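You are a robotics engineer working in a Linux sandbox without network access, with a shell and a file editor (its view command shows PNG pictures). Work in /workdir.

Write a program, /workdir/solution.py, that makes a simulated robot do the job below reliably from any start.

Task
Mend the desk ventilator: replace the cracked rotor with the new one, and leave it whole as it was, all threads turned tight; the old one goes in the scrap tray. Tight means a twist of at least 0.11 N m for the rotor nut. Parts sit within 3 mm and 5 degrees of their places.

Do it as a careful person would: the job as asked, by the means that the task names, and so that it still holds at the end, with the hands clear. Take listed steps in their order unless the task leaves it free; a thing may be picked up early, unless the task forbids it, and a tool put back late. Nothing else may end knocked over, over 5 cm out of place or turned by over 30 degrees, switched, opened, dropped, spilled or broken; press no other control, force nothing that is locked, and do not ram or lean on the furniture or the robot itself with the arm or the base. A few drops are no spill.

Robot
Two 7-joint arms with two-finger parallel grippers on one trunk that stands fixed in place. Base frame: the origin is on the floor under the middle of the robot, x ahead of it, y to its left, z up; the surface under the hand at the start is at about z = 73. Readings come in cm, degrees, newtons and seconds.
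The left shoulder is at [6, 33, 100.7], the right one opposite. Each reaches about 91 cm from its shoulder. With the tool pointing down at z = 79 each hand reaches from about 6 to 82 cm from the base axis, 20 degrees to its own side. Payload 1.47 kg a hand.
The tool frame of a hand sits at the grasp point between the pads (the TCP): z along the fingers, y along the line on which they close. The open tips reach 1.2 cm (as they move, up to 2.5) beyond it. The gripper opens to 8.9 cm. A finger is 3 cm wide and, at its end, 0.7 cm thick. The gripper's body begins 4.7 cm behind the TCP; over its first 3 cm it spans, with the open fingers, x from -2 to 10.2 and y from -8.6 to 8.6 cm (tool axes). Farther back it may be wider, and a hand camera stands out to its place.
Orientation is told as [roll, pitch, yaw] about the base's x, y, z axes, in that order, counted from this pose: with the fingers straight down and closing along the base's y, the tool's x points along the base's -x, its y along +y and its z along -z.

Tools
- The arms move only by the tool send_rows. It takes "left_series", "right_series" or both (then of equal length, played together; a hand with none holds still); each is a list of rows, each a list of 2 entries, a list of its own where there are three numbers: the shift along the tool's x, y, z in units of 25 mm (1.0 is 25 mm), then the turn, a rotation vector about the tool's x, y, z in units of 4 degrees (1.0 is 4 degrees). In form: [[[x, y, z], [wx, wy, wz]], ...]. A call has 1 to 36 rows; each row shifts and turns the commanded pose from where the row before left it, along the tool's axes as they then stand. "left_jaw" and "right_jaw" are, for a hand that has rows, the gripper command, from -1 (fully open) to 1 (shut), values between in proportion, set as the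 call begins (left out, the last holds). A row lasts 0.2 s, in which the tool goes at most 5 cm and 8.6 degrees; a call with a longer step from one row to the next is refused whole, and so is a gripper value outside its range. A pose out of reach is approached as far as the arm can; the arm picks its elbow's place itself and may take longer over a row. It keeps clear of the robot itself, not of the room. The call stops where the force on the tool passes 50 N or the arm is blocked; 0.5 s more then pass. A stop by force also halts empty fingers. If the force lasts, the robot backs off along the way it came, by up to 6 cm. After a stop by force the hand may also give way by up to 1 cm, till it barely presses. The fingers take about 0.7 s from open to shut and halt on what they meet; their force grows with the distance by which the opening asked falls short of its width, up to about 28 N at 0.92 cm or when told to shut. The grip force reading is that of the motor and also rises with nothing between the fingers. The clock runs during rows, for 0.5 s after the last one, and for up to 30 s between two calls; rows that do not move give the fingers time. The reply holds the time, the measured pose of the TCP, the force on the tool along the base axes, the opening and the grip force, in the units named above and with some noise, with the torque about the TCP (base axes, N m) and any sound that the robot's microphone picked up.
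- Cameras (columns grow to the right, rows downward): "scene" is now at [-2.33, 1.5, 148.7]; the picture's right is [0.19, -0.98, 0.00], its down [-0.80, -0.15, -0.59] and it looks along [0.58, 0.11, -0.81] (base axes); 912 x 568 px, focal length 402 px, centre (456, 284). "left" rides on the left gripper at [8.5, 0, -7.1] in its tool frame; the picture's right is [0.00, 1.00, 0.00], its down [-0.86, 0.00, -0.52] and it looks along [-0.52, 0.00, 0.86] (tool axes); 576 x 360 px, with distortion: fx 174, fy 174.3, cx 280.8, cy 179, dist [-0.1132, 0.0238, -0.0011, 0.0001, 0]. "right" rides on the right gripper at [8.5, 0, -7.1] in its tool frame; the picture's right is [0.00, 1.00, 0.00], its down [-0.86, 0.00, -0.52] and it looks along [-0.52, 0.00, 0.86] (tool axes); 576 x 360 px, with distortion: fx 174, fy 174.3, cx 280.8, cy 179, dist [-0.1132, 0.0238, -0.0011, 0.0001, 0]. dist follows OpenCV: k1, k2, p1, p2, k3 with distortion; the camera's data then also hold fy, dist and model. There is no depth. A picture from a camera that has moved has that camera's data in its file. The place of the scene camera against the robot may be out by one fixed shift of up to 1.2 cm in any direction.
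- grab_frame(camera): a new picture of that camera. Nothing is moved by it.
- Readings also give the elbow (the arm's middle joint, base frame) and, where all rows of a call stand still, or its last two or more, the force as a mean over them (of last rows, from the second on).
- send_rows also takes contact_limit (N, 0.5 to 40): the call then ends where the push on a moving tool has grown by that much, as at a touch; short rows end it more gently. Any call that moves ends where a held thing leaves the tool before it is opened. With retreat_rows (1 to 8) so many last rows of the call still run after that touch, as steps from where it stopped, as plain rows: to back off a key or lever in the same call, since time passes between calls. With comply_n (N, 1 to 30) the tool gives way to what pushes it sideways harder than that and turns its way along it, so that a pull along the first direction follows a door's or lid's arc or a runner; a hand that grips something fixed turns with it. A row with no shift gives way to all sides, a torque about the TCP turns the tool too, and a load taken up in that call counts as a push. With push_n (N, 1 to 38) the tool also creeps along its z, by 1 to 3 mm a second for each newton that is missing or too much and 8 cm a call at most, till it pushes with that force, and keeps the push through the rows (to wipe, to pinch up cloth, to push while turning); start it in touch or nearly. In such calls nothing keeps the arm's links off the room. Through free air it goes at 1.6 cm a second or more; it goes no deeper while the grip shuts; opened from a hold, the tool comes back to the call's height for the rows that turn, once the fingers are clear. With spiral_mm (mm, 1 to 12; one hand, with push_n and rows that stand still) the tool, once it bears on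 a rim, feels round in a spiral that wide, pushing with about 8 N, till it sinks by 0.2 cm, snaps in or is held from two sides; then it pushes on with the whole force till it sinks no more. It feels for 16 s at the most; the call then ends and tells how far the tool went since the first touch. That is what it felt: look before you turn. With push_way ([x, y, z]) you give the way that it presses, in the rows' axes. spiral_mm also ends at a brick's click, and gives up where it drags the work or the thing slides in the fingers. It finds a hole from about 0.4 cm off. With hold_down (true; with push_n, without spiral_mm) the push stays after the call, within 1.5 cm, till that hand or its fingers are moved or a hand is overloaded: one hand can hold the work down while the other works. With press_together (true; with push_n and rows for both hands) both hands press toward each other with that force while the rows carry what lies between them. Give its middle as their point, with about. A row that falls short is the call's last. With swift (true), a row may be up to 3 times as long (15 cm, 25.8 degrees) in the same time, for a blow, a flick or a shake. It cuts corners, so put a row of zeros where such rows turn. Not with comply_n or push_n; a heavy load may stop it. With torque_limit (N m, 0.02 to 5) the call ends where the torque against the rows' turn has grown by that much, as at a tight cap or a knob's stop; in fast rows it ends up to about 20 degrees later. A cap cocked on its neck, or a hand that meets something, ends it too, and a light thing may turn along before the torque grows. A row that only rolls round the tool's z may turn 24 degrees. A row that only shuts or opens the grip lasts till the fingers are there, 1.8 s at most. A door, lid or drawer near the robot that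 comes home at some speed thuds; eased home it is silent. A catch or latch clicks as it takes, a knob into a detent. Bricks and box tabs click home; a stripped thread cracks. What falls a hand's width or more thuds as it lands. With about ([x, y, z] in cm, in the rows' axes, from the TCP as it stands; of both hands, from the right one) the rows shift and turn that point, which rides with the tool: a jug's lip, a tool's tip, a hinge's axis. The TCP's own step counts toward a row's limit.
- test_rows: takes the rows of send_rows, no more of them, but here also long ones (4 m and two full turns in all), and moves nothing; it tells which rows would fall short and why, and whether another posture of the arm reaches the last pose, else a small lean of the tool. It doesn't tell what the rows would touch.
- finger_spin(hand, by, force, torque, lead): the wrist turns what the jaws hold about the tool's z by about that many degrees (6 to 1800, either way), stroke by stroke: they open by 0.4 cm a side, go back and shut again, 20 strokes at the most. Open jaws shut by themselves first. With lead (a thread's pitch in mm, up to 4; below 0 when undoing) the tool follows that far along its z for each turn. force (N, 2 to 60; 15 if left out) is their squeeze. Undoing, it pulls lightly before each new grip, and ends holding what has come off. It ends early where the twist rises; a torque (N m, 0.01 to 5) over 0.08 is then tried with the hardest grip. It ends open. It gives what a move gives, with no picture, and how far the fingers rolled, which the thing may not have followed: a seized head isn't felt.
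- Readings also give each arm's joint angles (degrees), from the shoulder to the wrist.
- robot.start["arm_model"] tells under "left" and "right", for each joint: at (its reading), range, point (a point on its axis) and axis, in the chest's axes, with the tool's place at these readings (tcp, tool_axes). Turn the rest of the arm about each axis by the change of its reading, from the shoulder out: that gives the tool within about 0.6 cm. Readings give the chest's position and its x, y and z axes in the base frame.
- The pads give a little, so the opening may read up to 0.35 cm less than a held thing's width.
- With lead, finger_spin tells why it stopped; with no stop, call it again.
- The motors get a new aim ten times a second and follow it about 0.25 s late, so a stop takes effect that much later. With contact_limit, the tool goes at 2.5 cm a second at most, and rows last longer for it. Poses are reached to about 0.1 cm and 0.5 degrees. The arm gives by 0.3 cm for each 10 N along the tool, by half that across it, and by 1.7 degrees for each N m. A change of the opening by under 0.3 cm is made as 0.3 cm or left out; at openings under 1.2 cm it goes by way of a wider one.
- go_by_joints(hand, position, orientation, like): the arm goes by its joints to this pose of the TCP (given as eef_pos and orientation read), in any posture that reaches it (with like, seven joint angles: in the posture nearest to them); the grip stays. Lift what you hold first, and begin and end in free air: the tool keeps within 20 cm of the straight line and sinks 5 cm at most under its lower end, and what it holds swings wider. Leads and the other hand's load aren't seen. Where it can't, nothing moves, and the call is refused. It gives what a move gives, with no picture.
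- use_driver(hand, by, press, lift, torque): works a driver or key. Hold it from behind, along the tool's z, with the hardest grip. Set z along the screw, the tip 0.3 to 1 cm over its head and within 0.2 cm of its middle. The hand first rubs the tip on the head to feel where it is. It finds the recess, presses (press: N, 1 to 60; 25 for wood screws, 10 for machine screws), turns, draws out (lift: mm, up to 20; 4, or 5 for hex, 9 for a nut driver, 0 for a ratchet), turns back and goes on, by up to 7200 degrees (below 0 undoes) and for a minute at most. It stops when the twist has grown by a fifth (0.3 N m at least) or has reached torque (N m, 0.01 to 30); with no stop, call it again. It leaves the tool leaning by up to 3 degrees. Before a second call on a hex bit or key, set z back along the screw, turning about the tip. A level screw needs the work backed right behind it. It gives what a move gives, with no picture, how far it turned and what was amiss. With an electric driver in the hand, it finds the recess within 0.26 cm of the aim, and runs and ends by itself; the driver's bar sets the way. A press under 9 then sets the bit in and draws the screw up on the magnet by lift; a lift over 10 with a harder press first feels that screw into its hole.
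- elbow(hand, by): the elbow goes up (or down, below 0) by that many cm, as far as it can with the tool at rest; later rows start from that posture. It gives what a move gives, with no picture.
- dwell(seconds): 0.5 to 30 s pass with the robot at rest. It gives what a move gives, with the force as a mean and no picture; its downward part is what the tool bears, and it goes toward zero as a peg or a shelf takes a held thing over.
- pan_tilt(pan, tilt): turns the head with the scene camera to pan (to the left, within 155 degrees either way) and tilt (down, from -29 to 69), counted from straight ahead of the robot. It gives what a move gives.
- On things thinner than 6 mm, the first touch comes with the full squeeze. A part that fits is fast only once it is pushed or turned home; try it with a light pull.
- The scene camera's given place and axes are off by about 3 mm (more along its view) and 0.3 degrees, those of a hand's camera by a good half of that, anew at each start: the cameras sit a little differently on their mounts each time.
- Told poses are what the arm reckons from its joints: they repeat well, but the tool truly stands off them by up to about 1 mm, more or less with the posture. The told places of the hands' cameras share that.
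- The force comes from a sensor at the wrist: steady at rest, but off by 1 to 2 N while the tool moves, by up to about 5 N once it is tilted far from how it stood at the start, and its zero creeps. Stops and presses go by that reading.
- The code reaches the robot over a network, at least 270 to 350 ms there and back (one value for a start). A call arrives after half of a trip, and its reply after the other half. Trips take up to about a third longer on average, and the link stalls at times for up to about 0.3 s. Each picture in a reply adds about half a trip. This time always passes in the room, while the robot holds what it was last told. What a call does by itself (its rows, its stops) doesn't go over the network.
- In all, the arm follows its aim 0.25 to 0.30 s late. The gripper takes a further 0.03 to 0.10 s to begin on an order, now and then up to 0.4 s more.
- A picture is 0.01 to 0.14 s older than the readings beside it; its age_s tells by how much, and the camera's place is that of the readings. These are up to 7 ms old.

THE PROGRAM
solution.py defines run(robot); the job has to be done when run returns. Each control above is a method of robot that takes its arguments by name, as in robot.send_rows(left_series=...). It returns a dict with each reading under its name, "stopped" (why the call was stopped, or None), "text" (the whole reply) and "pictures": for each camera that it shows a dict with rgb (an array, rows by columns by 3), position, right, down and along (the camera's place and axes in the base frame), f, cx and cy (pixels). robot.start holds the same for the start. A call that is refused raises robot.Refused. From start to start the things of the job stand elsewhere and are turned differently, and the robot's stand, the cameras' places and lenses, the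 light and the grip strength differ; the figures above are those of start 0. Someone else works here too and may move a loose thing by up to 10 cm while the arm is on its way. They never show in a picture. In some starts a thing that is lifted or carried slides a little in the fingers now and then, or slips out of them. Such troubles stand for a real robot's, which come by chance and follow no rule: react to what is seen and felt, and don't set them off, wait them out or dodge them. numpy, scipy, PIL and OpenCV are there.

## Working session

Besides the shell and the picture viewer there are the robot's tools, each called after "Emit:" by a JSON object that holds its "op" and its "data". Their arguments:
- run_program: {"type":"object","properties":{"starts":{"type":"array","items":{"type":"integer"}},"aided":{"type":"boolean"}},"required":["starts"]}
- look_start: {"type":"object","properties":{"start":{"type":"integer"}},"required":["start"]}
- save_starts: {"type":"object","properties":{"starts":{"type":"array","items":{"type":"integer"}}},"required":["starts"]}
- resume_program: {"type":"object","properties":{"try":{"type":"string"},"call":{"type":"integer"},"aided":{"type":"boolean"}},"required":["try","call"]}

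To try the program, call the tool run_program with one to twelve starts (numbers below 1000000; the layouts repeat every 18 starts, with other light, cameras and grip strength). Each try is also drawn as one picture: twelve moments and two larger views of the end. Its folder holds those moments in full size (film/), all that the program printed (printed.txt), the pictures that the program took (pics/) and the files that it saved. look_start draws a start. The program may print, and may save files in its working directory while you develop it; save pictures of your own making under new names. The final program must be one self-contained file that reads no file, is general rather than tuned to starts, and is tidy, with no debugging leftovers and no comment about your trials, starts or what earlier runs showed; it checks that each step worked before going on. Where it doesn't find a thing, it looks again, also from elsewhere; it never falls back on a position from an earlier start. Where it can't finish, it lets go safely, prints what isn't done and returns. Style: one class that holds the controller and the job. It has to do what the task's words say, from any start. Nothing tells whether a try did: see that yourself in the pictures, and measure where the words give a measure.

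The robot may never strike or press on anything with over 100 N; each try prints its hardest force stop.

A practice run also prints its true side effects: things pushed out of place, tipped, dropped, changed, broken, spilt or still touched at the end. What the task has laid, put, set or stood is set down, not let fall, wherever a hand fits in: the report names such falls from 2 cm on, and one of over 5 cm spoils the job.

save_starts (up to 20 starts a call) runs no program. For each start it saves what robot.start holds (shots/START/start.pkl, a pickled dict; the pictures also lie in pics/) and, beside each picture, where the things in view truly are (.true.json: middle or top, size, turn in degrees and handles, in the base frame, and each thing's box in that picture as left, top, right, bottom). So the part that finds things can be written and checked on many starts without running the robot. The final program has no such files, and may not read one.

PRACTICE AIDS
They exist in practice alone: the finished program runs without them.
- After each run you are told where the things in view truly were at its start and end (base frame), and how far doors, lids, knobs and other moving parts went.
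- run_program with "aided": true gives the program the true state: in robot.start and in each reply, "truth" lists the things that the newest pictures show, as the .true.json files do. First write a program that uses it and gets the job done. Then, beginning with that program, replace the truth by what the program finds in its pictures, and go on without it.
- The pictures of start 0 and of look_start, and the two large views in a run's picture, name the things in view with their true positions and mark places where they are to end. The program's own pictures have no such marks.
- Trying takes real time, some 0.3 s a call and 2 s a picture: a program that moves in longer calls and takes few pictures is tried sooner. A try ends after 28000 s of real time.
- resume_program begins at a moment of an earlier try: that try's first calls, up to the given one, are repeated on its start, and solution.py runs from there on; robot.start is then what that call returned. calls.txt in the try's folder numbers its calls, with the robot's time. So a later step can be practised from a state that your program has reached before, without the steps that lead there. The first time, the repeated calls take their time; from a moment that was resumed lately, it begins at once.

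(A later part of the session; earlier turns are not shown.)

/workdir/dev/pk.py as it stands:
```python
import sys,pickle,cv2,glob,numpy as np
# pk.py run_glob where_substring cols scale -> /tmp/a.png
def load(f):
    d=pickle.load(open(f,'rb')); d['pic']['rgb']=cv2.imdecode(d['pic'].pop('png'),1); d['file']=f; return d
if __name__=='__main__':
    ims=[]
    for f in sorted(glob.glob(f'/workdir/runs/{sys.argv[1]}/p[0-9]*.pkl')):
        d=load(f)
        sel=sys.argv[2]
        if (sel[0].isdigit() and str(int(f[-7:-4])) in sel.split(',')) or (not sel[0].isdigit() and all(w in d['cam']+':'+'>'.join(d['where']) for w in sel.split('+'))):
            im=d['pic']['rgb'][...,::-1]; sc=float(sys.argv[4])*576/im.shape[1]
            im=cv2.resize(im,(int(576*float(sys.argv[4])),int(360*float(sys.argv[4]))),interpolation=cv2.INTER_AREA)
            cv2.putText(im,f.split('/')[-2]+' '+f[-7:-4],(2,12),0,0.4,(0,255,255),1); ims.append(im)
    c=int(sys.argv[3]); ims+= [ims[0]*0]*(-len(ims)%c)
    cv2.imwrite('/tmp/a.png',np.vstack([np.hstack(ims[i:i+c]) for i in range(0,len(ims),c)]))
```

```bash
cd /workdir && sed -n 400,780p dev/main.py
```

```text
    def withdraw(self, hand):
        if self.held[hand]:
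            self.touch(hand, TABLE)
        if not self.at_rest(hand):
            self.release(hand)

    # ---------------------------------------------------------------- parts that have strayed

    def make_ready(self, part):
        """Hover over a loose part and return its place; if it has strayed or tumbled, put it right first."""
        sought, leans = part, LEANS
        for _ in range(10):
            find = self.find_loose(sought, leans)
            upright = find.top[2] > 0.5
            sought, leans = part._replace(hand="right") if part.shape and not upright else part, [0]
            if not upright:
                (self.move_tumbled if part.shape else self.turn_over)(sought, find)
            elif find.lean or find.foot > TABLE or find.hand != part.hand:
                self.fetch(self.with_lean(self.any_way_up(part), find.lean), find)
            else:
                self.places[part.name] = find.place
                return find.place
        raise RuntimeError(f"the {part.name} cannot be stood up")

    def fetch(self, part, find):
        """Take a part from an awkward place, coming along the tool's axis, and park it."""
        hand, yaw, lean, place, foot, _ = find
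        way = self.axes(yaw, lean)[:, 2]
        place = self.aside(part, place, yaw, lean)
        entry = np.append(place, foot + part.grip) - ENTRY * way
        self.rest(OTHER[hand])
        self.travel(hand, entry[:2], yaw, lean)
        self.approach(hand, np.minimum(entry, (*entry[:2], CARRY + 2)))
        self.grip(hand, part, place, foot)
        self.take(hand, part, guided=0.8)
        self.park(hand)

    def move_tumbled(self, part, find):
        """The left hand passes a tumbled part on; the right one, which has room to lean, stands it up."""
        hand = find.hand
        wanted = find.yaw if abs(find.top[2]) > 0.5 else self.bearing_of(-find.top)
        yaw = self.stance(part, find.place, [hand], [0], wanted)[1]
        self.travel(hand, find.place, yaw)
        self.grip(hand, self.any_way_up(part), find.place, TABLE)
        self.take(hand, self.any_way_up(part))
        if hand == "left":
            self.park(hand)
            return
        place = self.free_place(hand, part, room=11.0)
        across = self.toward_shoulder(hand, place) - 80
        self.travel(hand, place, across + 180 * (self.between(yaw, wanted) > 90))
        self.set_down(hand, place, TABLE)
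        for _ in range(3):
            find = self.inspect(part, place, hand, across, self.look_down(part, place, hand, across))
            if find is None or find.top[2] > 0.5:
                break
            askew = 0 if find.top[2] < -0.5 else (self.bearing_of(-find.top) - across + 180) % 360 - 180
            if abs(askew) > 25:
                break
            place = find.place
            self.tip(hand, part, place, across + askew)
        self.rest(hand)

    def tip(self, hand, part, place, yaw):
        """Grip a part leaning one way and set it down leaning the other: it settles on its next face."""
        part = self.with_lean(self.any_way_up(part), TIP_LEANS[0])
        before, after = (place - 2.0 * self.axes(yaw, lean)[:2, 2] for lean in TIP_LEANS)
        self.travel(hand, before, yaw, TIP_LEANS[0])
        self.grip(hand, part, before, TABLE)
        self.take(hand, part)
        self.travel(hand, after, yaw, TIP_LEANS[1])
        self.set_down(hand, after, TABLE)
        self.rise(hand)

    def turn_over(self, part, find):
        """Pass a wide part that lies upside down to the other hand, fingers to fingers, and park it."""
        giver, taker, side = find.hand, OTHER[find.hand], SIDE[find.hand]
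        aside, sag, pinched = (RING_RADIUS, RING_SAG, GUARD_RING) if part == GUARD else (0, 0, part)
        self.swing(taker, -90 * side)
        self.travel(giver, find.place - (aside, 0), 90 * side)
        self.grip(giver, pinched, find.place - (aside, 0), TABLE)
        self.take(giver, pinched)
        self.rest(giver)
        self.move(giver, HANDOVER + (0, 4 * side, 0), self.axes((90 + sag) * side, 90))
        point = self.pose(giver)[0] + (aside, -side * (pinched.grip + 1.35), 0)
        self.aim[taker] = self.axes(-90 * side, 90)
        self.move(taker, point - (0, side * ENTRY, 0), self.aim[taker])
        self.grip(taker, part, point[:2], point[2] - part.grip)
        self.held[taker] = part
        self.release(giver)
        self.back_off(giver, ENTRY)
        self.rest(giver)
        self.rest(taker)
        self.park(taker)

    def lay_flat(self, part, guess):
        """Park a wide part if it leans against the ventilator; return its place."""
        self.rest("right")
        yaw = self.bearing_of(guess - self.centre) % 360
        stations = guess + [(10, -8), (10, -1)] @ self.heading(np.array([yaw, yaw + 90]))
        mark = self.triangulate(part, guess, TABLE + 6.0, stations, yaw, lean=15)
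        if mark is None or mark[2] < TABLE + part.mark + 2.0:
            return guess
        yaw = self.bearing_of(mark[:2] - self.centre) % 360
        steepness = min((mark[2] - TABLE) / np.hypot(part.radius, part.mark), 0.995)
        lean = np.degrees(np.arcsin(steepness) - np.arctan2(part.mark, part.radius))
        point = mark - (part.grip - part.mark) * self.axes(yaw, lean)[:, 2]
        self.fetch(part, Find("left", yaw, lean, point[:2], point[2] - part.grip))
        return self.places[part.name]

    def bare_shaft(self):
        """Park whichever rotor is on the shaft; return whether there was one."""
        self.survey()
        for rotor in filter(self.on_shaft, (OLD_ROTOR, NEW_ROTOR)):
            self.grip("left", rotor, self.centre, rotor.seat)
            self.take("left", rotor, guided=4.5)
            self.park("left")
            return True
        return False

    @staticmethod
    def any_way_up(part):
        return part._replace(width=2.6, play=1.1, grip=2.9) if part.shape else part

    @staticmethod
    def with_lean(part, lean):
        """A part as a leaning tool holds it: higher up, by as much as the fingers' lowest corner dips."""
        dip = FINGERTIP * (np.cos(np.radians(lean)) - 1) + 1.5 * abs(np.sin(np.radians(lean)))
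        return part._replace(grip=part.grip + dip, lean=0 if part.shape else lean)

    # ---------------------------------------------------------------- looking

    def picture(self, camera):
        picture = dict(self.robot.grab_frame(camera=camera)["pictures"][camera])
        if camera in SIDE:
            picture["position"] = picture["position"] + self.pose(camera)[1] @ self.camera_shift[camera]
        picture["rgb"] = self.balanced(np.float32(picture["rgb"]))
        return picture

    def scene(self, pan=5, tilt=52):
        if self.head != (pan, tilt):
            self.call("pan_tilt", pan=pan, tilt=tilt)
            self.head = pan, tilt
        return self.picture("scene")

    def draw_chart(self, picture, unseen):
        """Chart how far each spot lies within bare table; `unseen` tells whether spots out of view are bare."""
        rgb = self.plan(picture, self.grid(*WORKSPACE), TABLE)
        bare = ndimage.binary_closing(np.where(rgb.any(axis=-1), self.mask(rgb, "table"), unseen))
        self.chart = (ndimage.distance_transform_edt(bare) - ndimage.distance_transform_edt(~bare)) * WORKSPACE[2]

    def room(self, places):
        middle, half, cell = WORKSPACE
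        return ndimage.map_coordinates(self.chart, np.moveaxis(places - middle + half, -1, 0) / cell, order=1)

    def look_around(self):
        """Pictures of the table from ever more viewpoints."""
        yield self.scene()
        for hand in SIDE:
            self.rest(hand)
        for pan in (30, -25, 5):
            yield self.scene(pan)
        middle = WORKSPACE[0] if self.centre is None else self.centre
        for hand, aside in (("left", (6, 16)), ("right", (4, -14)), ("left", (-19, 0)), ("right", (-19, -32))):
            self.rest(OTHER[hand])
            self.travel(hand, np.add(middle, aside), YAW[hand])
            yield self.picture(hand)

    def measure(self, hand, guess, height, yaw, see):
        """Hover over a feature until `see` finds it right under the tool; return its place."""
        self.travel(hand, guess, yaw, stay_low=height + STANDOFF > CARRY - 2.0)
        self.jaw(hand, 6.0)
        for _ in range(4):
            self.approach(hand, (*guess, height + STANDOFF))
            self.view = self.picture(hand)
            place = see(self.view, guess)
            if place is None or np.linalg.norm(place - guess) < 0.6:
                return place
            if np.linalg.norm(place - guess) > 3.0:
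                self.travel(hand, place, yaw)
            guess = place
        return None

    def calibrate(self, hand, guess, height, see):
        """Sight one feature from opposite yaws to learn how far the camera is off its told place."""
        places, frames = [], []
        for yaw in (90 * SIDE[hand], YAW[hand]):
            places.append(self.measure(hand, guess, height, yaw, see))
            frames.append(self.pose(hand)[1][:2, :2])
        if any(place is None for place in places):
            raise RuntimeError(f"the {hand} camera does not see the ventilator")
        shift = np.linalg.solve(frames[0] - frames[1], places[1] - places[0])
        if np.linalg.norm(shift) > 1.0:
            raise RuntimeError(f"the two views of the {hand} camera disagree")
        self.camera_shift[hand][:2] += shift

    def survey(self):
        """Measure where the ventilator stands and how it is turned."""
        for aside in ((0, 0), (-7, 0), (0, 7)):
            centre = self.measure("left", self.centre + aside, RIM_HEIGHT, YAW["left"], self.see_rim)
            if centre is not None:
                self.centre, self.bearing = centre, self.see_lug(self.view, centre)
                return
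        raise RuntimeError("the ventilator's rim is not in sight")

    def on_shaft(self, part):
        """Whether the picture of the latest survey shows this part on the ventilator's axis."""
        return self.see_part(self.view, self.centre, part, part.seat, 0.6 + part.radius / 5) is not None

    def sight(self, hand, part, guess, foot, yaw, within):
        see = partial(self.see_handle, part=part, foot=foot, within=within)
        return self.measure(hand, guess, foot + part.mark, yaw, see)

    def look_down(self, part, place, hand, yaw, lean=0):
        """A picture of a part on the table from high above it."""
        aside = ENTRY * np.sin(np.radians(lean)) if lean else CAMERA_ASIDE - part.radius / 2 * (not part.shape)
        self.rest(OTHER[hand])
        self.travel(hand, place + aside * self.heading(yaw), yaw, lean)
        self.jaw(hand, 6.0)
        return self.picture(hand)

    def examine(self, part, guess, leans):
        """Tell how a part seen on the table lies and how it is best reached; None if it is not there."""
        self.chart = None
        for _ in range(3):
            hand, yaw, lean = self.stance(part, guess, SIDE, leans)
            overhead = self.look_down(part, guess, hand, yaw, lean)
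            place = self.see_handle(overhead, guess, part, TABLE, within=12.0)
            if place is None:
                return None
            if np.linalg.norm(place - guess) < 2.0:
                break
            guess = place
        if part.shape:
            self.draw_chart(overhead, unseen=True)
            _, yaw, lean = self.stance(part, place, [hand], leans)
        return Find(hand, yaw, lean, place) if lean else self.inspect(part, place, hand, yaw, overhead)

    def inspect(self, part, guess, hand, yaw, overhead):
        """Hover close over a part and tell how it lies; None if it is not there."""
        place = self.sight(hand, part, guess, TABLE, yaw, within=12.0)
        if place is None:
            return None
        if not (part.shape or part.name in self.slipped):
            return Find(hand, yaw, 0, place)
        see = self.see_lie if part.shape else self.see_face
        return Find(hand, yaw, 0, *see((overhead, self.view), place, part))

    def find_loose(self, part, leans):
        """Look for a part all over the table, and then on the ventilator."""
        for picture in self.look_around():
            seen = self.see_part(picture, self.places.get(part.name, self.centre), part, TABLE, within=45.0)
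            if seen is None:
                continue
            if self.among_blades(picture, seen, part):
                self.put_aside(NEW_ROTOR)
            if not part.shape and np.linalg.norm(seen - self.centre) < RIM_RADIUS + part.radius + 2.0:
                seen = self.lay_flat(part, seen)
            find = self.examine(part, seen, leans)
            if find:
                return find
        self.rest("right")
        mark = self.triangulate(part, self.centre, part.seat, self.centre + [(0, 0), (-6, 0)], YAW["left"])
        sunk = mark is None or mark[2] < NUT.seat - 0.7
        if sunk and part.seat <= NUT.seat and part.name in self.slipped and self.bare_shaft():
            return self.find_loose(part, leans)
        if mark is None or np.linalg.norm(mark[:2] - self.centre) > 13.0:
            raise RuntimeError(f"the {part.name} is nowhere to be seen")
        hand = min(SIDE, key=lambda hand: self.strain(hand, mark[:2], 17.0) + 0.5 * (hand != part.hand))
        along_radius = 90 + (SIDE[hand] * self.bearing_of(mark[:2] - self.centre) - 90) % 180
        return Find(hand, SIDE[hand] * along_radius, 0, mark[:2], mark[2] - part.mark)

    def triangulate(self, part, guess, foot, stations, yaw, lean=0.0):
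        """Where a part's sighted feature is, from pictures taken with the left tool at two stations."""
        pictures = []
        for station in stations:
            self.travel("left", station, yaw, lean)
            self.jaw("left", 8.8)
            pictures.append(self.picture("left"))
        return self.see_mark(pictures, guess, part, foot)

    def find_tray(self):
        """Return the tray's place and whether the old rotor lies in it."""
        for picture in self.look_around():
            seen = self.see_tray(picture, self.centre + (5, 15), within=35.0)
            if seen is not None:
                self.rest("right")
                tray, holds_rotor = self.look_into_tray(seen)
                if tray is not None:
                    return tray, holds_rotor
        raise RuntimeError("the scrap tray is nowhere to be seen")

    def look_into_tray(self, guess):
        lean, yaw = self.lean_for(guess), self.toward_shoulder("left", guess)
        self.travel("left", guess + (2 + 14 * np.sin(np.radians(lean))) * self.heading(yaw), yaw, lean)
        picture = self.picture("left")
        tray = self.see_tray(picture, guess, within=11.0)
        return tray, tray is not None and self.see_part(picture, tray, OLD_ROTOR, TRAY_FLOOR, 2.5) is not None

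    def free_place(self, hand, part, room):
        """The free spot of table nearest to where this part is best kept."""
        if self.pose(hand)[0][0] < self.centre[0] - 8.0:
            self.rest(hand)     # from there the arm would hide the table
        self.draw_chart(self.scene(), unseen=False)
        grid = self.grid(*WORKSPACE)
        liked = self.centre + PARKING.get(part.name, PARKING[part.hand])
        lack = (np.maximum(0, room - self.chart)
                + np.maximum(0, 20.5 + part.radius / 4 - np.linalg.norm(grid - self.centre, axis=-1))
                + np.maximum(0, grid[..., 1] - self.centre[1] - 28)
                + np.maximum(self.strain(hand, grid, 14.5), self.strain(part.hand, grid, 14.5)))
        cost = 20 * lack + np.linalg.norm((grid - liked) * (2.5, 1), axis=-1)
        return grid[np.unravel_index(cost.argmin(), cost.shape)]

    # ---------------------------------------------------------------- pictures

    @staticmethod
    def balanced(rgb):
        """Balance the colours on the table: the common hue that is a step greener than another common one, grey."""
        light = np.log(cv2.blur(rgb, (5, 5)) + 8)
        hues, bins = light[..., ::2] - light[..., 1:2], np.arange(-1.0, 1.0, 0.02)
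        counts = ndimage.gaussian_filter(np.histogram2d(*hues.reshape(-1, 2).T, bins)[0], 2)
        pairs = counts[:-9, :-9] * counts[9:, 9:]
        off = hues - bins[list(np.unravel_index(pairs.argmax(), pairs.shape))]
        table = (abs(off.mean(axis=-1)) < 0.09) & (np.ptp(off, axis=-1) < 0.3)
        return rgb * np.float32([60, 75, 60]) / np.median(rgb[table], axis=0)

    @staticmethod
    def grid(middle, half, cell):
        steps = np.arange(-half, half + cell / 2, cell)
        return np.stack(np.meshgrid(steps, steps, indexing="ij"), axis=-1) + middle

    @staticmethod
    def plan(picture, grid, height):
        """The picture's colours at these places of a level plane; black where it shows none."""
        rays = np.dstack([grid, np.full(grid.shape[:2], height)]) - picture["position"]
        depth = np.maximum(rays @ picture["along"], 1.0)
        x, y = rays @ picture["right"] / depth, rays @ picture["down"] / depth
        k1, k2, p1, p2, k3 = picture.get("dist", np.zeros(5))
        r2 = x * x + y * y
        radial = 1 + r2 * (k1 + r2 * (k2 + r2 * k3))
        u = (x * radial + 2 * p1 * x * y + p2 * (r2 + 2 * x * x)) * picture["f"] + picture["cx"]
        v = (y * radial + 2 * p2 * x * y + p1 * (r2 + 2 * y * y)) * picture.get("fy", picture["f"]) + picture["cy"]
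        return cv2.remap(picture["rgb"], np.float32(u), np.float32(v), cv2.INTER_LINEAR)

    @staticmethod
    def apparent(picture, points, height):
        """Where the lines of sight to these points cross a level plane."""
        rays = points - picture["position"]
        return (picture["position"] + rays * (height - picture["position"][2]) / rays[..., 2:])[..., :2]

    @staticmethod
    def mask(rgb, colour):
        rgb = cv2.blur(rgb, (3, 3))
        red, green, blue = np.moveaxis(np.log(rgb + 8), -1, 0)
        greenness = green - (red + blue) / 2
        if colour == "table":
            return (greenness > 0.1) & (abs(red - blue) < 0.35) & (green > red)
        if colour == "teal":
            under_glare = (rgb[..., 1:].min(axis=-1) - rgb[..., 0] > 24) & (blue - green < 0.1)
            return ((green - red > 0.55) & (blue - red > 0.35) & (blue - green < 0.2)) | under_glare
        if colour == "red":
            return red - green > 0.5
        if colour == "blue":
            return (blue - red > 0.4) & (blue - green > 0.25)
        if colour == "brown":
            return (red - blue > 0.22) & (red - green > -0.08) & (red - green < 0.25)
        return (greenness < 0.1) & (rgb.min(axis=-1) < 80) & (rgb.max(axis=-1) > 0)

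    def see_part(self, picture, guess, part, foot, within):
        """The middle of the patch nearest to the guess that has the part's colour and size."""
        cell, height = max(0.05, within / 200), foot + part.mark
        grid = self.grid(guess, within + part.radius + 2.0, cell)
        coloured = np.float32(self.mask(self.plan(picture, grid, height), part.colour))
        smoothed = cv2.GaussianBlur(coloured, (0, 0), part.radius / 30 / cell) > 0.5
        labels, _ = ndimage.label(ndimage.binary_fill_holes(smoothed))
        areas = np.bincount(labels.ravel()) * cell ** 2
        twin = LOOKALIKE.get(part.name)
        found = []
        for label in np.flatnonzero((areas > 0.4 * part.area) & (areas < 2.2 * part.area)):
            patch = grid[labels == label]
```

```bash
cd /workdir && sed -n 780,1200p dev/main.py
```

```text
            patch = grid[labels == label]
            place = patch.mean(axis=0)
            extent = np.linalg.norm(patch - place, axis=1).max()
            if np.linalg.norm(place - guess) > within or extent > 1.4 * part.radius + 1.5:
                continue
            if twin and np.linalg.norm(place - self.places.get(twin.name, np.inf)) < twin.mark + 1.75:
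                continue
            if foot != TABLE or self.lies_on_table(picture, np.append(place, height), part):
                found.append(place)
        return min(found, key=lambda place: np.linalg.norm(place - guess), default=None)

    def lies_on_table(self, picture, point, part):
        """Tell a loose part from things of its colour on the ventilator, on cans and on leaflets."""
        if np.linalg.norm(self.apparent(picture, point, RIM_HEIGHT) - self.centre) < 12.5:
            return False
        radii = part.radius + np.arange(1.2, 2.4, 0.2)
        rings = point[:2] + radii[:, None, None] * self.heading(np.arange(0, 360, 4))
        bare = self.mask(self.plan(picture, rings, point[2]), "table").mean()
        return bare > (0.45 if part.shape else 0.25) or self.among_blades(picture, point[:2], part)

    def among_blades(self, picture, place, part):
        """Whether a small part has come to lie within the sweep of the loose new rotor."""
        reach = NEW_ROTOR.radius + 2.5
        return bool(part.shape) and self.see_part(picture, place, NEW_ROTOR, TABLE, reach) is not None

    def see_handle(self, picture, guess, part, foot, within):
        """Where a part is gripped: the middle of its patch, or the bore in a rotor's hub."""
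        place = self.see_part(picture, guess, part, foot, within)
        if place is None or "rotor" not in part.name:
            return place
        bore, contrast = self.see_bore(picture, place, foot + part.mark, within=2.2, ring=0.8)
        return bore if contrast > 0.3 else None

    def see_bore(self, picture, guess, height, within, ring):
        """The dot near the guess that differs most from a ring round it, and by how much it is darker."""
        grid = self.grid(guess, within, 0.05)
        around = np.concatenate([[[0, 0]], ring * self.heading(np.arange(0, 360, 45))])
        light = [ndimage.gaussian_filter(np.log(self.plan(picture, grid + aside, height).max(axis=-1) + 8), 3)
                 for aside in around]
        contrast = np.min(light[1:], axis=0) - light[0]
        return grid[np.unravel_index(contrast.argmax(), contrast.shape)], contrast.max()

    def see_mark(self, pictures, guess, part, foot):
        """Where the lines of sight to a part from two pictures meet."""
        places = [self.see_handle(picture, guess, part, foot, within=12.0) for picture in pictures]
        if any(place is None for place in places):
            return None
        eyes = np.array([picture["position"] for picture in pictures])
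        ways = np.column_stack([places, [foot + part.mark] * 2]) - eyes
        lengths = np.linalg.lstsq(ways.T * [1, -1], eyes[1] - eyes[0], rcond=None)[0]
        first, second = eyes + lengths[:, None] * ways
        return (first + second) / 2 if np.linalg.norm(first - second) < 1.0 else None

    def see_face(self, pictures, place, part):
        """A wide part's place, foot and top: upside down, a guard's knob is low and a rotor's blades are high."""
        mark = self.see_mark(pictures, place, part, TABLE)
        raised = 0.0 if mark is None else mark[2] - part.mark - TABLE
        if raised > 1.0:
            return mark[:2], TABLE + raised, UP
        if raised < -1.5:
            return mark[:2], TABLE, DOWN
        if part.name == NEW_ROTOR.name:
            eye = pictures[1]["position"]
            blades = self.see_part(pictures[1], place, part, TABLE, within=4.0)
            spread = np.linalg.norm(place - eye[:2]) / np.linalg.norm(blades - eye[:2])
            if (eye[2] - TABLE - part.mark) * (spread - 1) < 1.2:
                return place, TABLE, DOWN
        return place, TABLE, UP

    def see_lie(self, pictures, place, part):
        """A small part's place, foot and top: the way of lying that suits all pictures best."""
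        lies = [(0, 0), (180, 0)] + [(part.tilt, way) for way in range(0, 360, 10)]
        turns = Rotation.from_euler("yz", lies, degrees=True).as_matrix()
        scores = np.zeros(len(lies))
        for picture in pictures:
            patch = self.see_part(picture, place, part, TABLE, within=1.5)
            if patch is not None:
                fits, middles = zip(*self.match_outlines(picture, patch, part, turns))
                scores += fits
        best = scores.argmax()
        return middles[best] if best else place, TABLE, turns[best][:, 2]

    def match_outlines(self, picture, patch, part, turns):
        """For each turn of a part, how well its outline and its bore suit the patch, and where it then lies."""
        height, half, cell = TABLE + part.mark, 3.0, 0.05
        grid = self.grid(patch, half, cell)
        seen = ndimage.binary_fill_holes(self.mask(self.plan(picture, grid, height), part.colour))
        circle = self.heading(np.arange(0, 360, 15))
        drums = np.array([[(*(radius * way), level - 1.0) for way in circle for level in (bottom, top)]
                          for bottom, top, radius in part.shape])

        def outline(points):
            drawn = np.zeros(seen.shape, np.uint8)
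            for drum in (self.apparent(picture, points, height) - patch + half) / cell:
                cv2.fillConvexPoly(drawn, cv2.convexHull(np.int32(drum[:, ::-1].round())), 1)
            return drawn > 0

        for turn in turns:
            points, top = drums @ turn.T, turn[:, 2]
            middle = np.append(patch, TABLE - points[..., 2].min())
            middle[:2] += patch - grid[outline(points + middle)].mean(axis=0)
            drawn = outline(points + middle)
            fit = (drawn & seen).sum() / (drawn | seen).sum()
            mouth = middle - top
            sight = picture["position"] - mouth
            if sight @ top < -0.3 * np.linalg.norm(sight):
                contrast = self.see_bore(picture, mouth[:2], mouth[2], within=0.4, ring=0.5)[1]
                fit += 0.06 if contrast > 0.15 else -0.06
            yield fit, middle[:2]

    def see_rim(self, picture, guess):
        """The middle of the ventilator's rim, from its outer edge on the camera's side."""
        ways = self.heading(self.bearing_of(-picture["down"]) + np.arange(-110, 111, 2))
        middles = self.grid(guess, 11.0, 0.25).reshape(-1, 1, 2)
        inner, outer = (self.plan(picture, middles + (RIM_RADIUS + beyond) * ways[::2], RIM_HEIGHT).min(axis=-1)
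                        for beyond in (-0.2, 0.35))
        step = np.mean(np.clip(np.log((inner + 8) / (outer + 8)), -0.6, 0.6) * (outer > 0), axis=1)
        middle = middles[step.argmax(), 0]
        radii = RIM_RADIUS + np.arange(-0.8, 0.8, 0.02)
        for _ in range(2):
            white = self.plan(picture, middle + radii[:, None, None] * ways, RIM_HEIGHT).min(axis=-1)
            slope = ndimage.gaussian_filter(white, (6, 0.7), order=(1, 0), mode="nearest")
            edge = radii[20:-20][slope[20:-20].argmin(axis=0)]
            fit = least_squares(lambda circle: ways @ circle[:2] + circle[2] - edge, [0, 0, RIM_RADIUS],
                                loss="cauchy", f_scale=0.05)
            middle = middle + fit.x[:2]
        return middle if step.max() > 0.2 and np.mean(abs(fit.fun) < 0.1) > 0.4 else None

    def see_lug(self, picture, centre):
        """The bearing of the left lug, bare or with its clip on: it is redder than the table behind it."""
        angles, radii = np.arange(45, 135, 0.2), np.arange(10.5, 11.6, 0.1)
        light = np.log(self.plan(picture, centre + radii[:, None, None] * self.heading(angles), RIM_HEIGHT) + 8)
        level = np.median(light[..., 0] - 0.7 * light[..., 1], axis=0)
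        labels, count = ndimage.label(level > np.percentile(level, 35) + 0.15)
        spans = [angles[labels == label] for label in range(1, count + 1)]
        bearings = [span.mean() for span in spans if 11 < np.ptp(span) < 22]
        if not bearings and self.bearing is None:
            raise RuntimeError("the ventilator's lug is not in sight")
        return min(bearings, key=lambda bearing: abs(bearing - (self.bearing or 90)), default=self.bearing)

    def see_tray(self, picture, guess, within):
        """The middle of the best match to a dark square of the tray's size."""
        cell, margin = 0.2, 16.0
        grid = self.grid(guess, within + margin, cell)
        dark = np.float32(self.mask(self.plan(picture, grid, TRAY_RIM), "dark"))
        offsets = self.grid((0, 0), margin, cell)
        best = np.full(2, -1.0)
        for angle in range(0, 90, 5):
            beyond = abs(offsets @ self.heading(np.array([angle, angle + 90])).T).max(axis=-1) - TRAY_WIDTH / 2
            inside, around = beyond < 0, (beyond >= 0) & (beyond < 2.0)
            pattern = np.float32(inside / inside.sum() - around / around.sum())
            best = np.maximum(cv2.matchTemplate(dark, pattern, cv2.TM_CCORR), best if angle else -1)
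        peak = np.array(np.unravel_index(best.argmax(), best.shape))
        return guess - within + peak * cell if best.max() > 0.5 else None

    # ---------------------------------------------------------------- geometry

    def peg(self, hand):
        return self.centre + SIDE[hand] * PEG_RADIUS * self.heading(self.bearing) + self.peg_shift[hand]

    @staticmethod
    def heading(angle):
        return np.stack([np.cos(np.radians(angle)), np.sin(np.radians(angle))], axis=-1)

    @staticmethod
    def bearing_of(way):
        return np.degrees(np.arctan2(way[1], way[0]))

    @staticmethod
    def between(first, second):
        return abs((first - second + 180) % 360 - 180)

    def toward_shoulder(self, hand, place):
        """The yaw at which the wrist joint is centred over a place."""
        return SIDE[hand] * (SIDE[hand] * self.bearing_of(np.subtract(SHOULDER[hand], place[:2])) % 360)

    @staticmethod
    def strain(hand, places, span):
        """How far places lie outside a band round the arm's best reach, or across on the other side."""
        off_reach = abs(np.linalg.norm(places - SHOULDER[hand], axis=-1) - 49.5)
        return np.maximum(0, np.maximum(off_reach, -SIDE[hand] * places[..., 1] - 5.0) - span)

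    @staticmethod
    def lean_for(place):
        """How far the left tool has to lean to reach a place."""
        beyond = np.linalg.norm(place - SHOULDER["left"]) - 68.0
        return np.degrees(np.arcsin(np.clip(beyond / 24.0, 0, 0.58)))

    def aside(self, part, place, yaw, lean):
        """Where a leaning tool stands to have a small part between its fingertips."""
        return place + bool(part.shape) * np.sign(lean) * self.heading(yaw)

    def stance(self, part, place, hands, leans, wanted=None):
        """The hand, yaw and lean that reach a part on the table with ease and keep off everything else."""
        def cost(choice):
            hand, yaw, lean = choice
            axes = self.axes(yaw, lean)
            point = np.append(self.aside(part, place, yaw, lean), TABLE + part.grip)
            swept = point + (HAND - np.linspace(0, ENTRY, 8)[:, None, None] * UP) @ axes.T
            spots, heights = swept[..., :2], swept[..., 2] - TABLE
            off_lugs = np.min([np.linalg.norm(spots - self.peg(side), axis=-1) for side in SIDE], axis=0)
            off_axis = np.minimum(np.linalg.norm(spots - self.centre, axis=-1), off_lugs + RIM_RADIUS - LUG_RADIUS)
            lack = 3 * max(0.0, np.max(np.interp(heights, *OUTLINE) + 1.5 - off_axis))
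            lack += max(0.0, spots[..., 1].max() - max(self.centre[1] + 35.0, place[1] + 7.0))
            lack += self.strain(hand, point[:2] - 24.0 * axes[:2, 2], 17.0)
            if part.shape and self.chart is not None:
                weights = np.interp(heights[0], (3.0, 6.0, 13.0), (2.0, 0.12, 0.0))
                lack += np.clip(0.3 - self.room(spots[0]), 0.0, 2.0) @ weights
            lack += sum(abs(np.prod(np.diag(axes.T @ missed))) ** 10 for spot, missed in self.misses
                        if np.linalg.norm(spot - point) < ENTRY)
            usual = SIDE[hand] * min(abs(YAW[hand]), abs(self.toward_shoulder(hand, place)) + 120)
            askew = self.between(yaw, usual if wanted is None else wanted)
            return lack + abs(lean) / 20 + askew / 200 + 0.5 * (hand != part.hand)
        return min(((hand, SIDE[hand] * yaw, lean) for hand in hands for lean in leans for yaw in range(0, 331, 15)
                    if abs(yaw - abs(self.toward_shoulder(hand, place))) < 160), key=cost)

    @classmethod
    def axes(cls, yaw, lean=0.0, toward=None):
        """The tool's axes, pointing down, with the wrist leaning toward a bearing (the yaw's own)."""
        hinge = np.append(cls.heading((yaw if toward is None else toward) + 90), 0)
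        turn = Rotation.from_rotvec(np.radians(lean) * hinge) * Rotation.from_euler("z", yaw, degrees=True)
        return turn.as_matrix() * [-1, 1, -1]

    def pose(self, hand):
        turn = Rotation.from_euler("xyz", self.state[hand + "_orientation"], degrees=True)
        return np.array(self.state[hand + "_eef_pos"], float), turn.as_matrix() * [-1, 1, -1]

    # ---------------------------------------------------------------- moving

    def call(self, control, **arguments):
        self.state = getattr(self.robot, control)(**arguments)
        for hand in filter(self.held.get, SIDE):
            self.check_grip(hand, self.held[hand])

    def send(self, hand, rows, **options):
        self.call("send_rows", **{hand + "_series": rows}, **options)

    def jaw(self, hand, gap):
        if abs(self.state[hand + "_finger_gap"] - gap) > 0.3:
            self.send(hand, [STILL], **{hand + "_jaw": 1 - gap / 4.44})

    def move(self, hand, point, axes=None, step=2.5, **options):
        """Go straight to a pose; only a move with a contact limit may be stopped short."""
        start, frame = self.pose(hand)
        way = np.subtract(point, start)
        turn = Rotation.from_matrix(frame.T @ (frame if axes is None else axes)).as_rotvec()
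        count = int(min(36, max(1, np.ceil(np.linalg.norm(way) / step), np.ceil(np.linalg.norm(turn) / 0.11))))
        rows = [[(way @ frame @ Rotation.from_rotvec(turn * i / count).as_matrix() / count / 2.5).tolist(),
                 (np.degrees(turn) / count / 4).tolist()] for i in range(count)]
        self.send(hand, rows, **options)
        if self.state["stopped"] and "contact_limit" not in options:
            self.yaw[hand] = None
            raise RuntimeError(self.state["stopped"])

    def shift(self, hand, up, step):
        self.move(hand, self.pose(hand)[0] + [0, 0, up], step=step)

    def back_off(self, hand, distance):
        point, axes = self.pose(hand)
        self.move(hand, point - distance * axes[:, 2], step=1.0)

    def approach(self, hand, point):
        """Go to a point near the work, ready to stop at a touch."""
        if np.linalg.norm(self.pose(hand)[0] - point) > 0.25:
            self.move(hand, point, self.aim[hand], step=0.5, contact_limit=8)
            if self.state["stopped"]:
                raise RuntimeError(f"the {hand} hand met something on its way")

    def settle(self, hand, point):
        """Approach a point and take out what is left of the error."""
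        self.approach(hand, point)
        for _ in range(2):
            error = np.subtract(point, self.pose(hand)[0])
            if np.linalg.norm(error) > 1.0:
                raise RuntimeError(f"the {hand} hand does not reach its place")
            if np.linalg.norm(error[:2]) < 0.06:
                break
            self.move(hand, point - 0.3 * error)

    def touch(self, hand, lowest):
        self.move(hand, (*self.pose(hand)[0][:2], lowest), step=0.2, contact_limit=2.5)
        if not self.state["stopped"]:
            raise RuntimeError("nothing was felt under the hand")

    def rise(self, hand):
        """Go up to carrying height: first out from under the ventilator's rim, or in from the table's edge."""
        if self.pressing[hand] and not self.held[hand]:
            self.release(hand)
        self.ease(hand)
        part, (point, axes) = self.held[hand], self.pose(hand)
        if point[2] < RIM_HEIGHT - 2.5:
            out = point[:2] - self.centre
            reach = max(ENTRY * np.linalg.norm(axes[:2, 2]), part.radius if part else 0)
            lack = (PEG_RADIUS + LUG_RADIUS + reach) / np.linalg.norm(out) - 1
            inward = PARKING["left"][0] - out[0]
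            if lack > 0:
                self.move(hand, point + np.append(lack * out, 4.0), step=1.0)
            elif part and part.shape and inward > 3.0:
                for way in ((0, 0, 6.0), (inward, 0, 10.0)):
                    self.move(hand, point + way, step=2.0)
        up = CARRY - self.pose(hand)[0][2]
        if up > 1.0:
            self.shift(hand, up, step=2.0)

    def travel(self, hand, place, yaw, lean=0.0, stay_low=False):
        """Go over a place at carrying height; a wide turn of the wrist is made at the resting place."""
        if self.yaw[hand] is None or abs(yaw - self.yaw[hand]) > 50:
            self.rest(hand)
            self.swing(hand, yaw)
        self.yaw[hand], self.aim[hand] = yaw, self.axes(yaw, lean)
        if np.linalg.norm(self.pose(hand)[0][:2] - place) > 1.0:
            self.rise(hand)
        elif stay_low:
            return
        self.move(hand, (*place, np.clip(self.pose(hand)[0][2], CARRY, CARRY + 2)), self.aim[hand])

    def at_rest(self, hand):
        return np.linalg.norm(self.pose(hand)[0] - REST[hand]) < 1.0

    def rest(self, hand):
        """Go to the resting place; by the joints if the posture is unknown or the elbow would swing out."""
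        if not self.at_rest(hand):
            self.rise(hand)
            shoulder_turn, _, arm_twist = self.state[hand + "_joint angles"][:3]
            if self.yaw[hand] is not None and max(shoulder_turn, abs(arm_twist)) < 50:
                self.move(hand, REST[hand], self.axes(self.yaw[hand]))
                return
            self.yaw[hand] = None
            try:
                self.swing(hand, YAW[hand])
            except self.robot.Refused:
                self.move(hand, REST[hand], self.axes(self.bearing_of(self.pose(hand)[1][:, 1]) - 90))
                self.swing(hand, YAW[hand])

    def swing(self, hand, yaw):
        """Take up a yaw at the resting place, with the elbow up and the wrist well within its range."""
        if yaw != self.yaw[hand] or not self.at_rest(hand):
            middle = abs(self.toward_shoulder(hand, REST[hand]))
            self.call("go_by_joints", hand=hand, position=list(REST[hand]),
                      orientation=[0, 0, (yaw + 180) % 360 - 180],
                      like=[180 - middle, -16, 0, 122, 0, 75, SIDE[hand] * yaw - middle])
            self.yaw[hand] = yaw


def run(robot):
    VentilatorMender(robot).run()
```

```bash
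cd /workdir && ls runs | tail -30; ls runs/058_start17 runs/058_start17/film; cat dev/ll.sh; cat dev/log.py; cat dev/mp.py; grep -l "leant on" runs/*/log.txt
```

```text
053_start33
053_start36
053_start37
053_start38
053_start39
053_start40
053_start41
055_start41
055_start42
055_start43
055_start44
055_start45
055_start46
055_start47
055_start48
055_start49
055_start505
055_start509
055_start511
056_start511
057_start511
058_start1
058_start12
058_start16
058_start17
058_start6
058_start7
058_start8
058_start9
059_start1
runs/058_start17:
calls.txt
film
film.png
log.txt
p001.pkl
p002.pkl
p003.pkl
p004.pkl
p005.pkl
p006.pkl
p007.pkl
p008.pkl
p009.pkl
p010.pkl
p011.pkl
p012.pkl
p013.pkl
p014.pkl
p015.pkl
p016.pkl
p017.pkl
p018.pkl
p019.pkl
p020.pkl
p021.pkl
p022.pkl
p023.pkl
p024.pkl
p025.pkl
p026.pkl
p027.pkl
p028.pkl
p029.pkl
p030.pkl
p031.pkl
p032.pkl
p033.pkl
p034.pkl
p035.pkl
p036.pkl
p037.pkl
p038.pkl
p039.pkl
p040.pkl
p041.pkl
p042.pkl
p043.pkl
p044.pkl
p045.pkl
p046.pkl
p047.pkl
p048.pkl
p049.pkl
p050.pkl
p051.pkl
p052.pkl
p053.pkl
p054.pkl
p055.pkl
p056.pkl
p057.pkl
p058.pkl
p059.pkl
p060.pkl
p061.pkl
p062.pkl
p063.pkl
p064.pkl
p065.pkl
p066.pkl
p067.pkl
p068.pkl
p069.pkl
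p070.pkl
p071.pkl
p072.pkl
p073.pkl
p074.pkl
p075.pkl
p076.pkl
p077.pkl
p078.pkl
p079.pkl
p080.pkl
p081.pkl
p082.pkl
p083.pkl
p084.pkl
p085.pkl
p086.pkl
p087.pkl
p088.pkl
p089.pkl
p090.pkl
p091.pkl
p092.pkl
p093.pkl
p094.pkl
p095.pkl
p096.pkl
p097.pkl
p098.pkl
p099.pkl
p100.pkl
p101.pkl
p102.pkl
p103.pkl
pics
printed.txt
solution.py

runs/058_start17/film:
00_0s.png
01_75s.png
02_159s.png
03_273s.png
04_630s.png
05_799s.png
06_986s.png
07_1290s.png
08_1452s.png
09_1582s.png
10_1643s.png
11_1816s.png
#!/bin/bash
# ll.sh run from to [width]
awk -v a=$2 -v b=$3 '/^#[0-9]+ /{n=substr($1,2)+0} n>=a&&n<=b' /workdir/runs/$1/log.txt | sed -E 's/ J=\[[^]]*\]//; s/ Tz=[^ ]*//' | cut -c1-${4:-220}


import pickle, sys
_log=open('log.txt','w'); _print=print
def print(*a):
    _print(*a,file=_log,flush=True)
    if str(a[0]).startswith(('Setback','Not done','Done')): _print(*a)
NAMES={'left clip':'guard clip','right clip':'guard clip','guard':'front guard','nut':'rotor nut','old rotor':'cracked rotor','new rotor':'new rotor'}
class Logged(VentilatorMender):
    n=0; truth=None; ncall=0
    def __init__(s, robot):
        super().__init__(robot); s.known={}; s.note(robot.start)
    def note(s, r):
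        if not r.get('truth'): return
        new=r['truth']; keep=[]
        for t in s.truth or []:
            same=[n for n in new if n['name']==t['name']]
            if not same or (t['name']=='guard clip' and len(same)==1 and abs(same[0]['centre'][1]-t['centre'][1])>8): keep.append(t)
        s.truth=new+keep
    def true_xy(s, name, near=None):
        out=[]
        for t in s.truth or []:
            if t['name']==name:
                c=np.array(t.get('centre') or t['top'],float)
                if 'rotor' in name and 'nut' not in name: c[:2]-=0.6*s.heading(t['yaw'])
                out.append((c,t))
        if not out: return None,None
        return min(out,key=lambda o:0 if near is None else np.linalg.norm(o[0][:2]-near[:2]))
    def call(s, control, **a):
        s.state=getattr(s.robot,control)(**a); s.ncall+=1; s.note(s.state)
        L=s.state; h=a.get('hand') or ('right' if 'right_series' in a else 'left')
        fr=[f.name for f in __import__('traceback').extract_stack()[:-1] if f.name not in('send','call','move','run','attempt','<module>') and hasattr(s,f.name)]
        opts={k:v for k,v in a.items() if k in('push_n','spiral_mm','by','torque')}
        extra=[l[:110] for l in L['text'].split('\n') if not l.startswith(('t:','left_','right_','chest','head','left joints','right joints','stops so'))]
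        extra=['TOUCH' if 'changed by as much' in l else l for l in extra]
        p=s.held[h]; inh=''
        if p and s.truth:
            c,t=s.true_xy(NAMES[p.name],s.pose(h)[0])
            if c is not None: inh=' inhand %s tilt %s'%(np.round((c-s.pose(h)[0])@s.pose(h)[1],2).tolist(),t.get('tilt'))
        print(f"#{s.ncall} {L['t']} {'>'.join(fr)} {h[0]} {opts or ''} p={L[h+'_eef_pos']} o={L[h+'_orientation']} F={L[h+'_force']} Tz={L[h+'_wrist_torque'][2]} gap={L[h+'_finger_gap']} J={[round(j) for j in L[h+'_joint angles']]} E={round(L[h+'_elbow'][1])}{inh} {extra or ''}".replace(', ',','))
        for hand in filter(s.held.get, SIDE): s.check_grip(hand, s.held[hand])
    def picture(s, camera):
        real=s.robot
        class Tap:
            def grab_frame(_, camera):
                s.reply=real.grab_frame(camera=camera); return s.reply
        s.robot=Tap()
        try: pic=super().picture(camera)
        finally: s.robot=real
        s.ncall+=1; s.note(s.reply); s.n+=1
        fr=[f.name for f in __import__('traceback').extract_stack()[:-1] if f.name not in('run','attempt','<module>') and hasattr(s,f.name)]
        raw=dict(s.reply['pictures'][camera]); rgb=raw.pop('rgb')
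        raw['png']=cv2.imencode('.png',rgb)[1]
        pickle.dump(dict(pic=raw,cam=camera,where=fr,truth=s.reply.get('truth'),shift=s.camera_shift.get(camera),centre=s.centre,places=s.places,state={k:v for k,v in s.state.items() if k not in('pictures','truth','arm_model')}),open(f'p{s.n:03d}.pkl','wb'))
        print(f"#{s.ncall} PIC {s.n} {camera} {'>'.join(fr)}")
        for t in s.reply.get('truth') or []:
            if t['name']=='guard clip':
                old=s.known.setdefault('clips',[]); c=np.array(t['centre'])
                if not any(np.linalg.norm(o-c)<0.3 for o in old[-3:]): print('      CLIP',t['centre'],t['tilt']); old.append(c)
                continue
            if 'centre' not in t and t['name']!='scrap': continue
            c=np.array(t.get('centre') or t['top']); k=t['name']
            if k in NAMES.values() or k in('scrap','desk ventilator'):
                o=s.known.get(k)
                if o is not None and (np.linalg.norm(o[0]-c)>0.25 or (k=='desk ventilator' and abs(o[1]-t['yaw'])>1)): print('      CHANGED',k,o[0].tolist(),o[1],'->',c.tolist(),t['yaw'],t.get('tilt'))
                s.known[k]=(c,t['yaw'])
        return pic
    def see_lie(s,pictures,place,part):
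        m,foot,top=super().see_lie(pictures,place,part)
        c,t=s.true_xy(NAMES[part.name],place)
        print('      LIE',part.name,m.round(2),top.round(2),'true',None if c is None else (c.tolist(),t['tilt'],t['yaw']))
        return m,foot,top
    def see_face(s,pictures,place,part):
        r=super().see_face(pictures,place,part); c,t=s.true_xy(NAMES[part.name],place)
        print('      FACE',part.name,r,'true',None if c is None else (c.tolist(),t.get('tilt'))); return r
    def see_mark(s,pictures,guess,part,foot):
        m=super().see_mark(pictures,guess,part,foot); c,t=s.true_xy(NAMES[part.name],guess)
        print('      MARK',part.name,None if m is None else m.round(2),'true',None if c is None else (c.tolist(),t.get('tilt'))); return m
    def find_loose(s,part,leans):
        f=super().find_loose(part,leans); c,t=s.true_xy(NAMES[part.name],f.place)
        print('      FIND',part.name,f.hand,round(f.yaw),f.lean,f.place.round(2),round(f.foot,2),np.round(f.top,1),'true',None if c is None else (c.tolist(),t.get('tilt'))); return f
Main=Logged
def run(robot):
    Main(robot).run()
import sys,cv2,numpy as np
sys.path.insert(0,'/workdir/dev')
from pk import load
# mp.py cols width run:pic[:x0,y0,x1,y1] ... -> /tmp/a.png
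cols,W=int(sys.argv[1]),int(sys.argv[2]); ims=[]
for a in sys.argv[3:]:
    r,n,*c=a.split(':'); im=load(f'/workdir/runs/{r}/p{int(n):03d}.pkl')['pic']['rgb'][...,::-1]
    if c: x0,y0,x1,y1=map(int,c[0].split(',')); im=im[y0:y1,x0:x1]
    im=cv2.resize(np.ascontiguousarray(im),(W,W*5//8),interpolation=cv2.INTER_CUBIC); cv2.putText(im,f'{r} {n}',(2,12),0,0.45,(0,255,255),1); ims.append(im)
ims+=[ims[0]*0]*(-len(ims)%cols)
cv2.imwrite('/tmp/a.png',np.vstack([np.hstack(ims[i:i+cols]) for i in range(0,len(ims),cols)]))
runs/026_start8/log.txt
runs/028_start1/log.txt
runs/029_start1/log.txt
runs/034_start18/log.txt
runs/058_start17/log.txt
```

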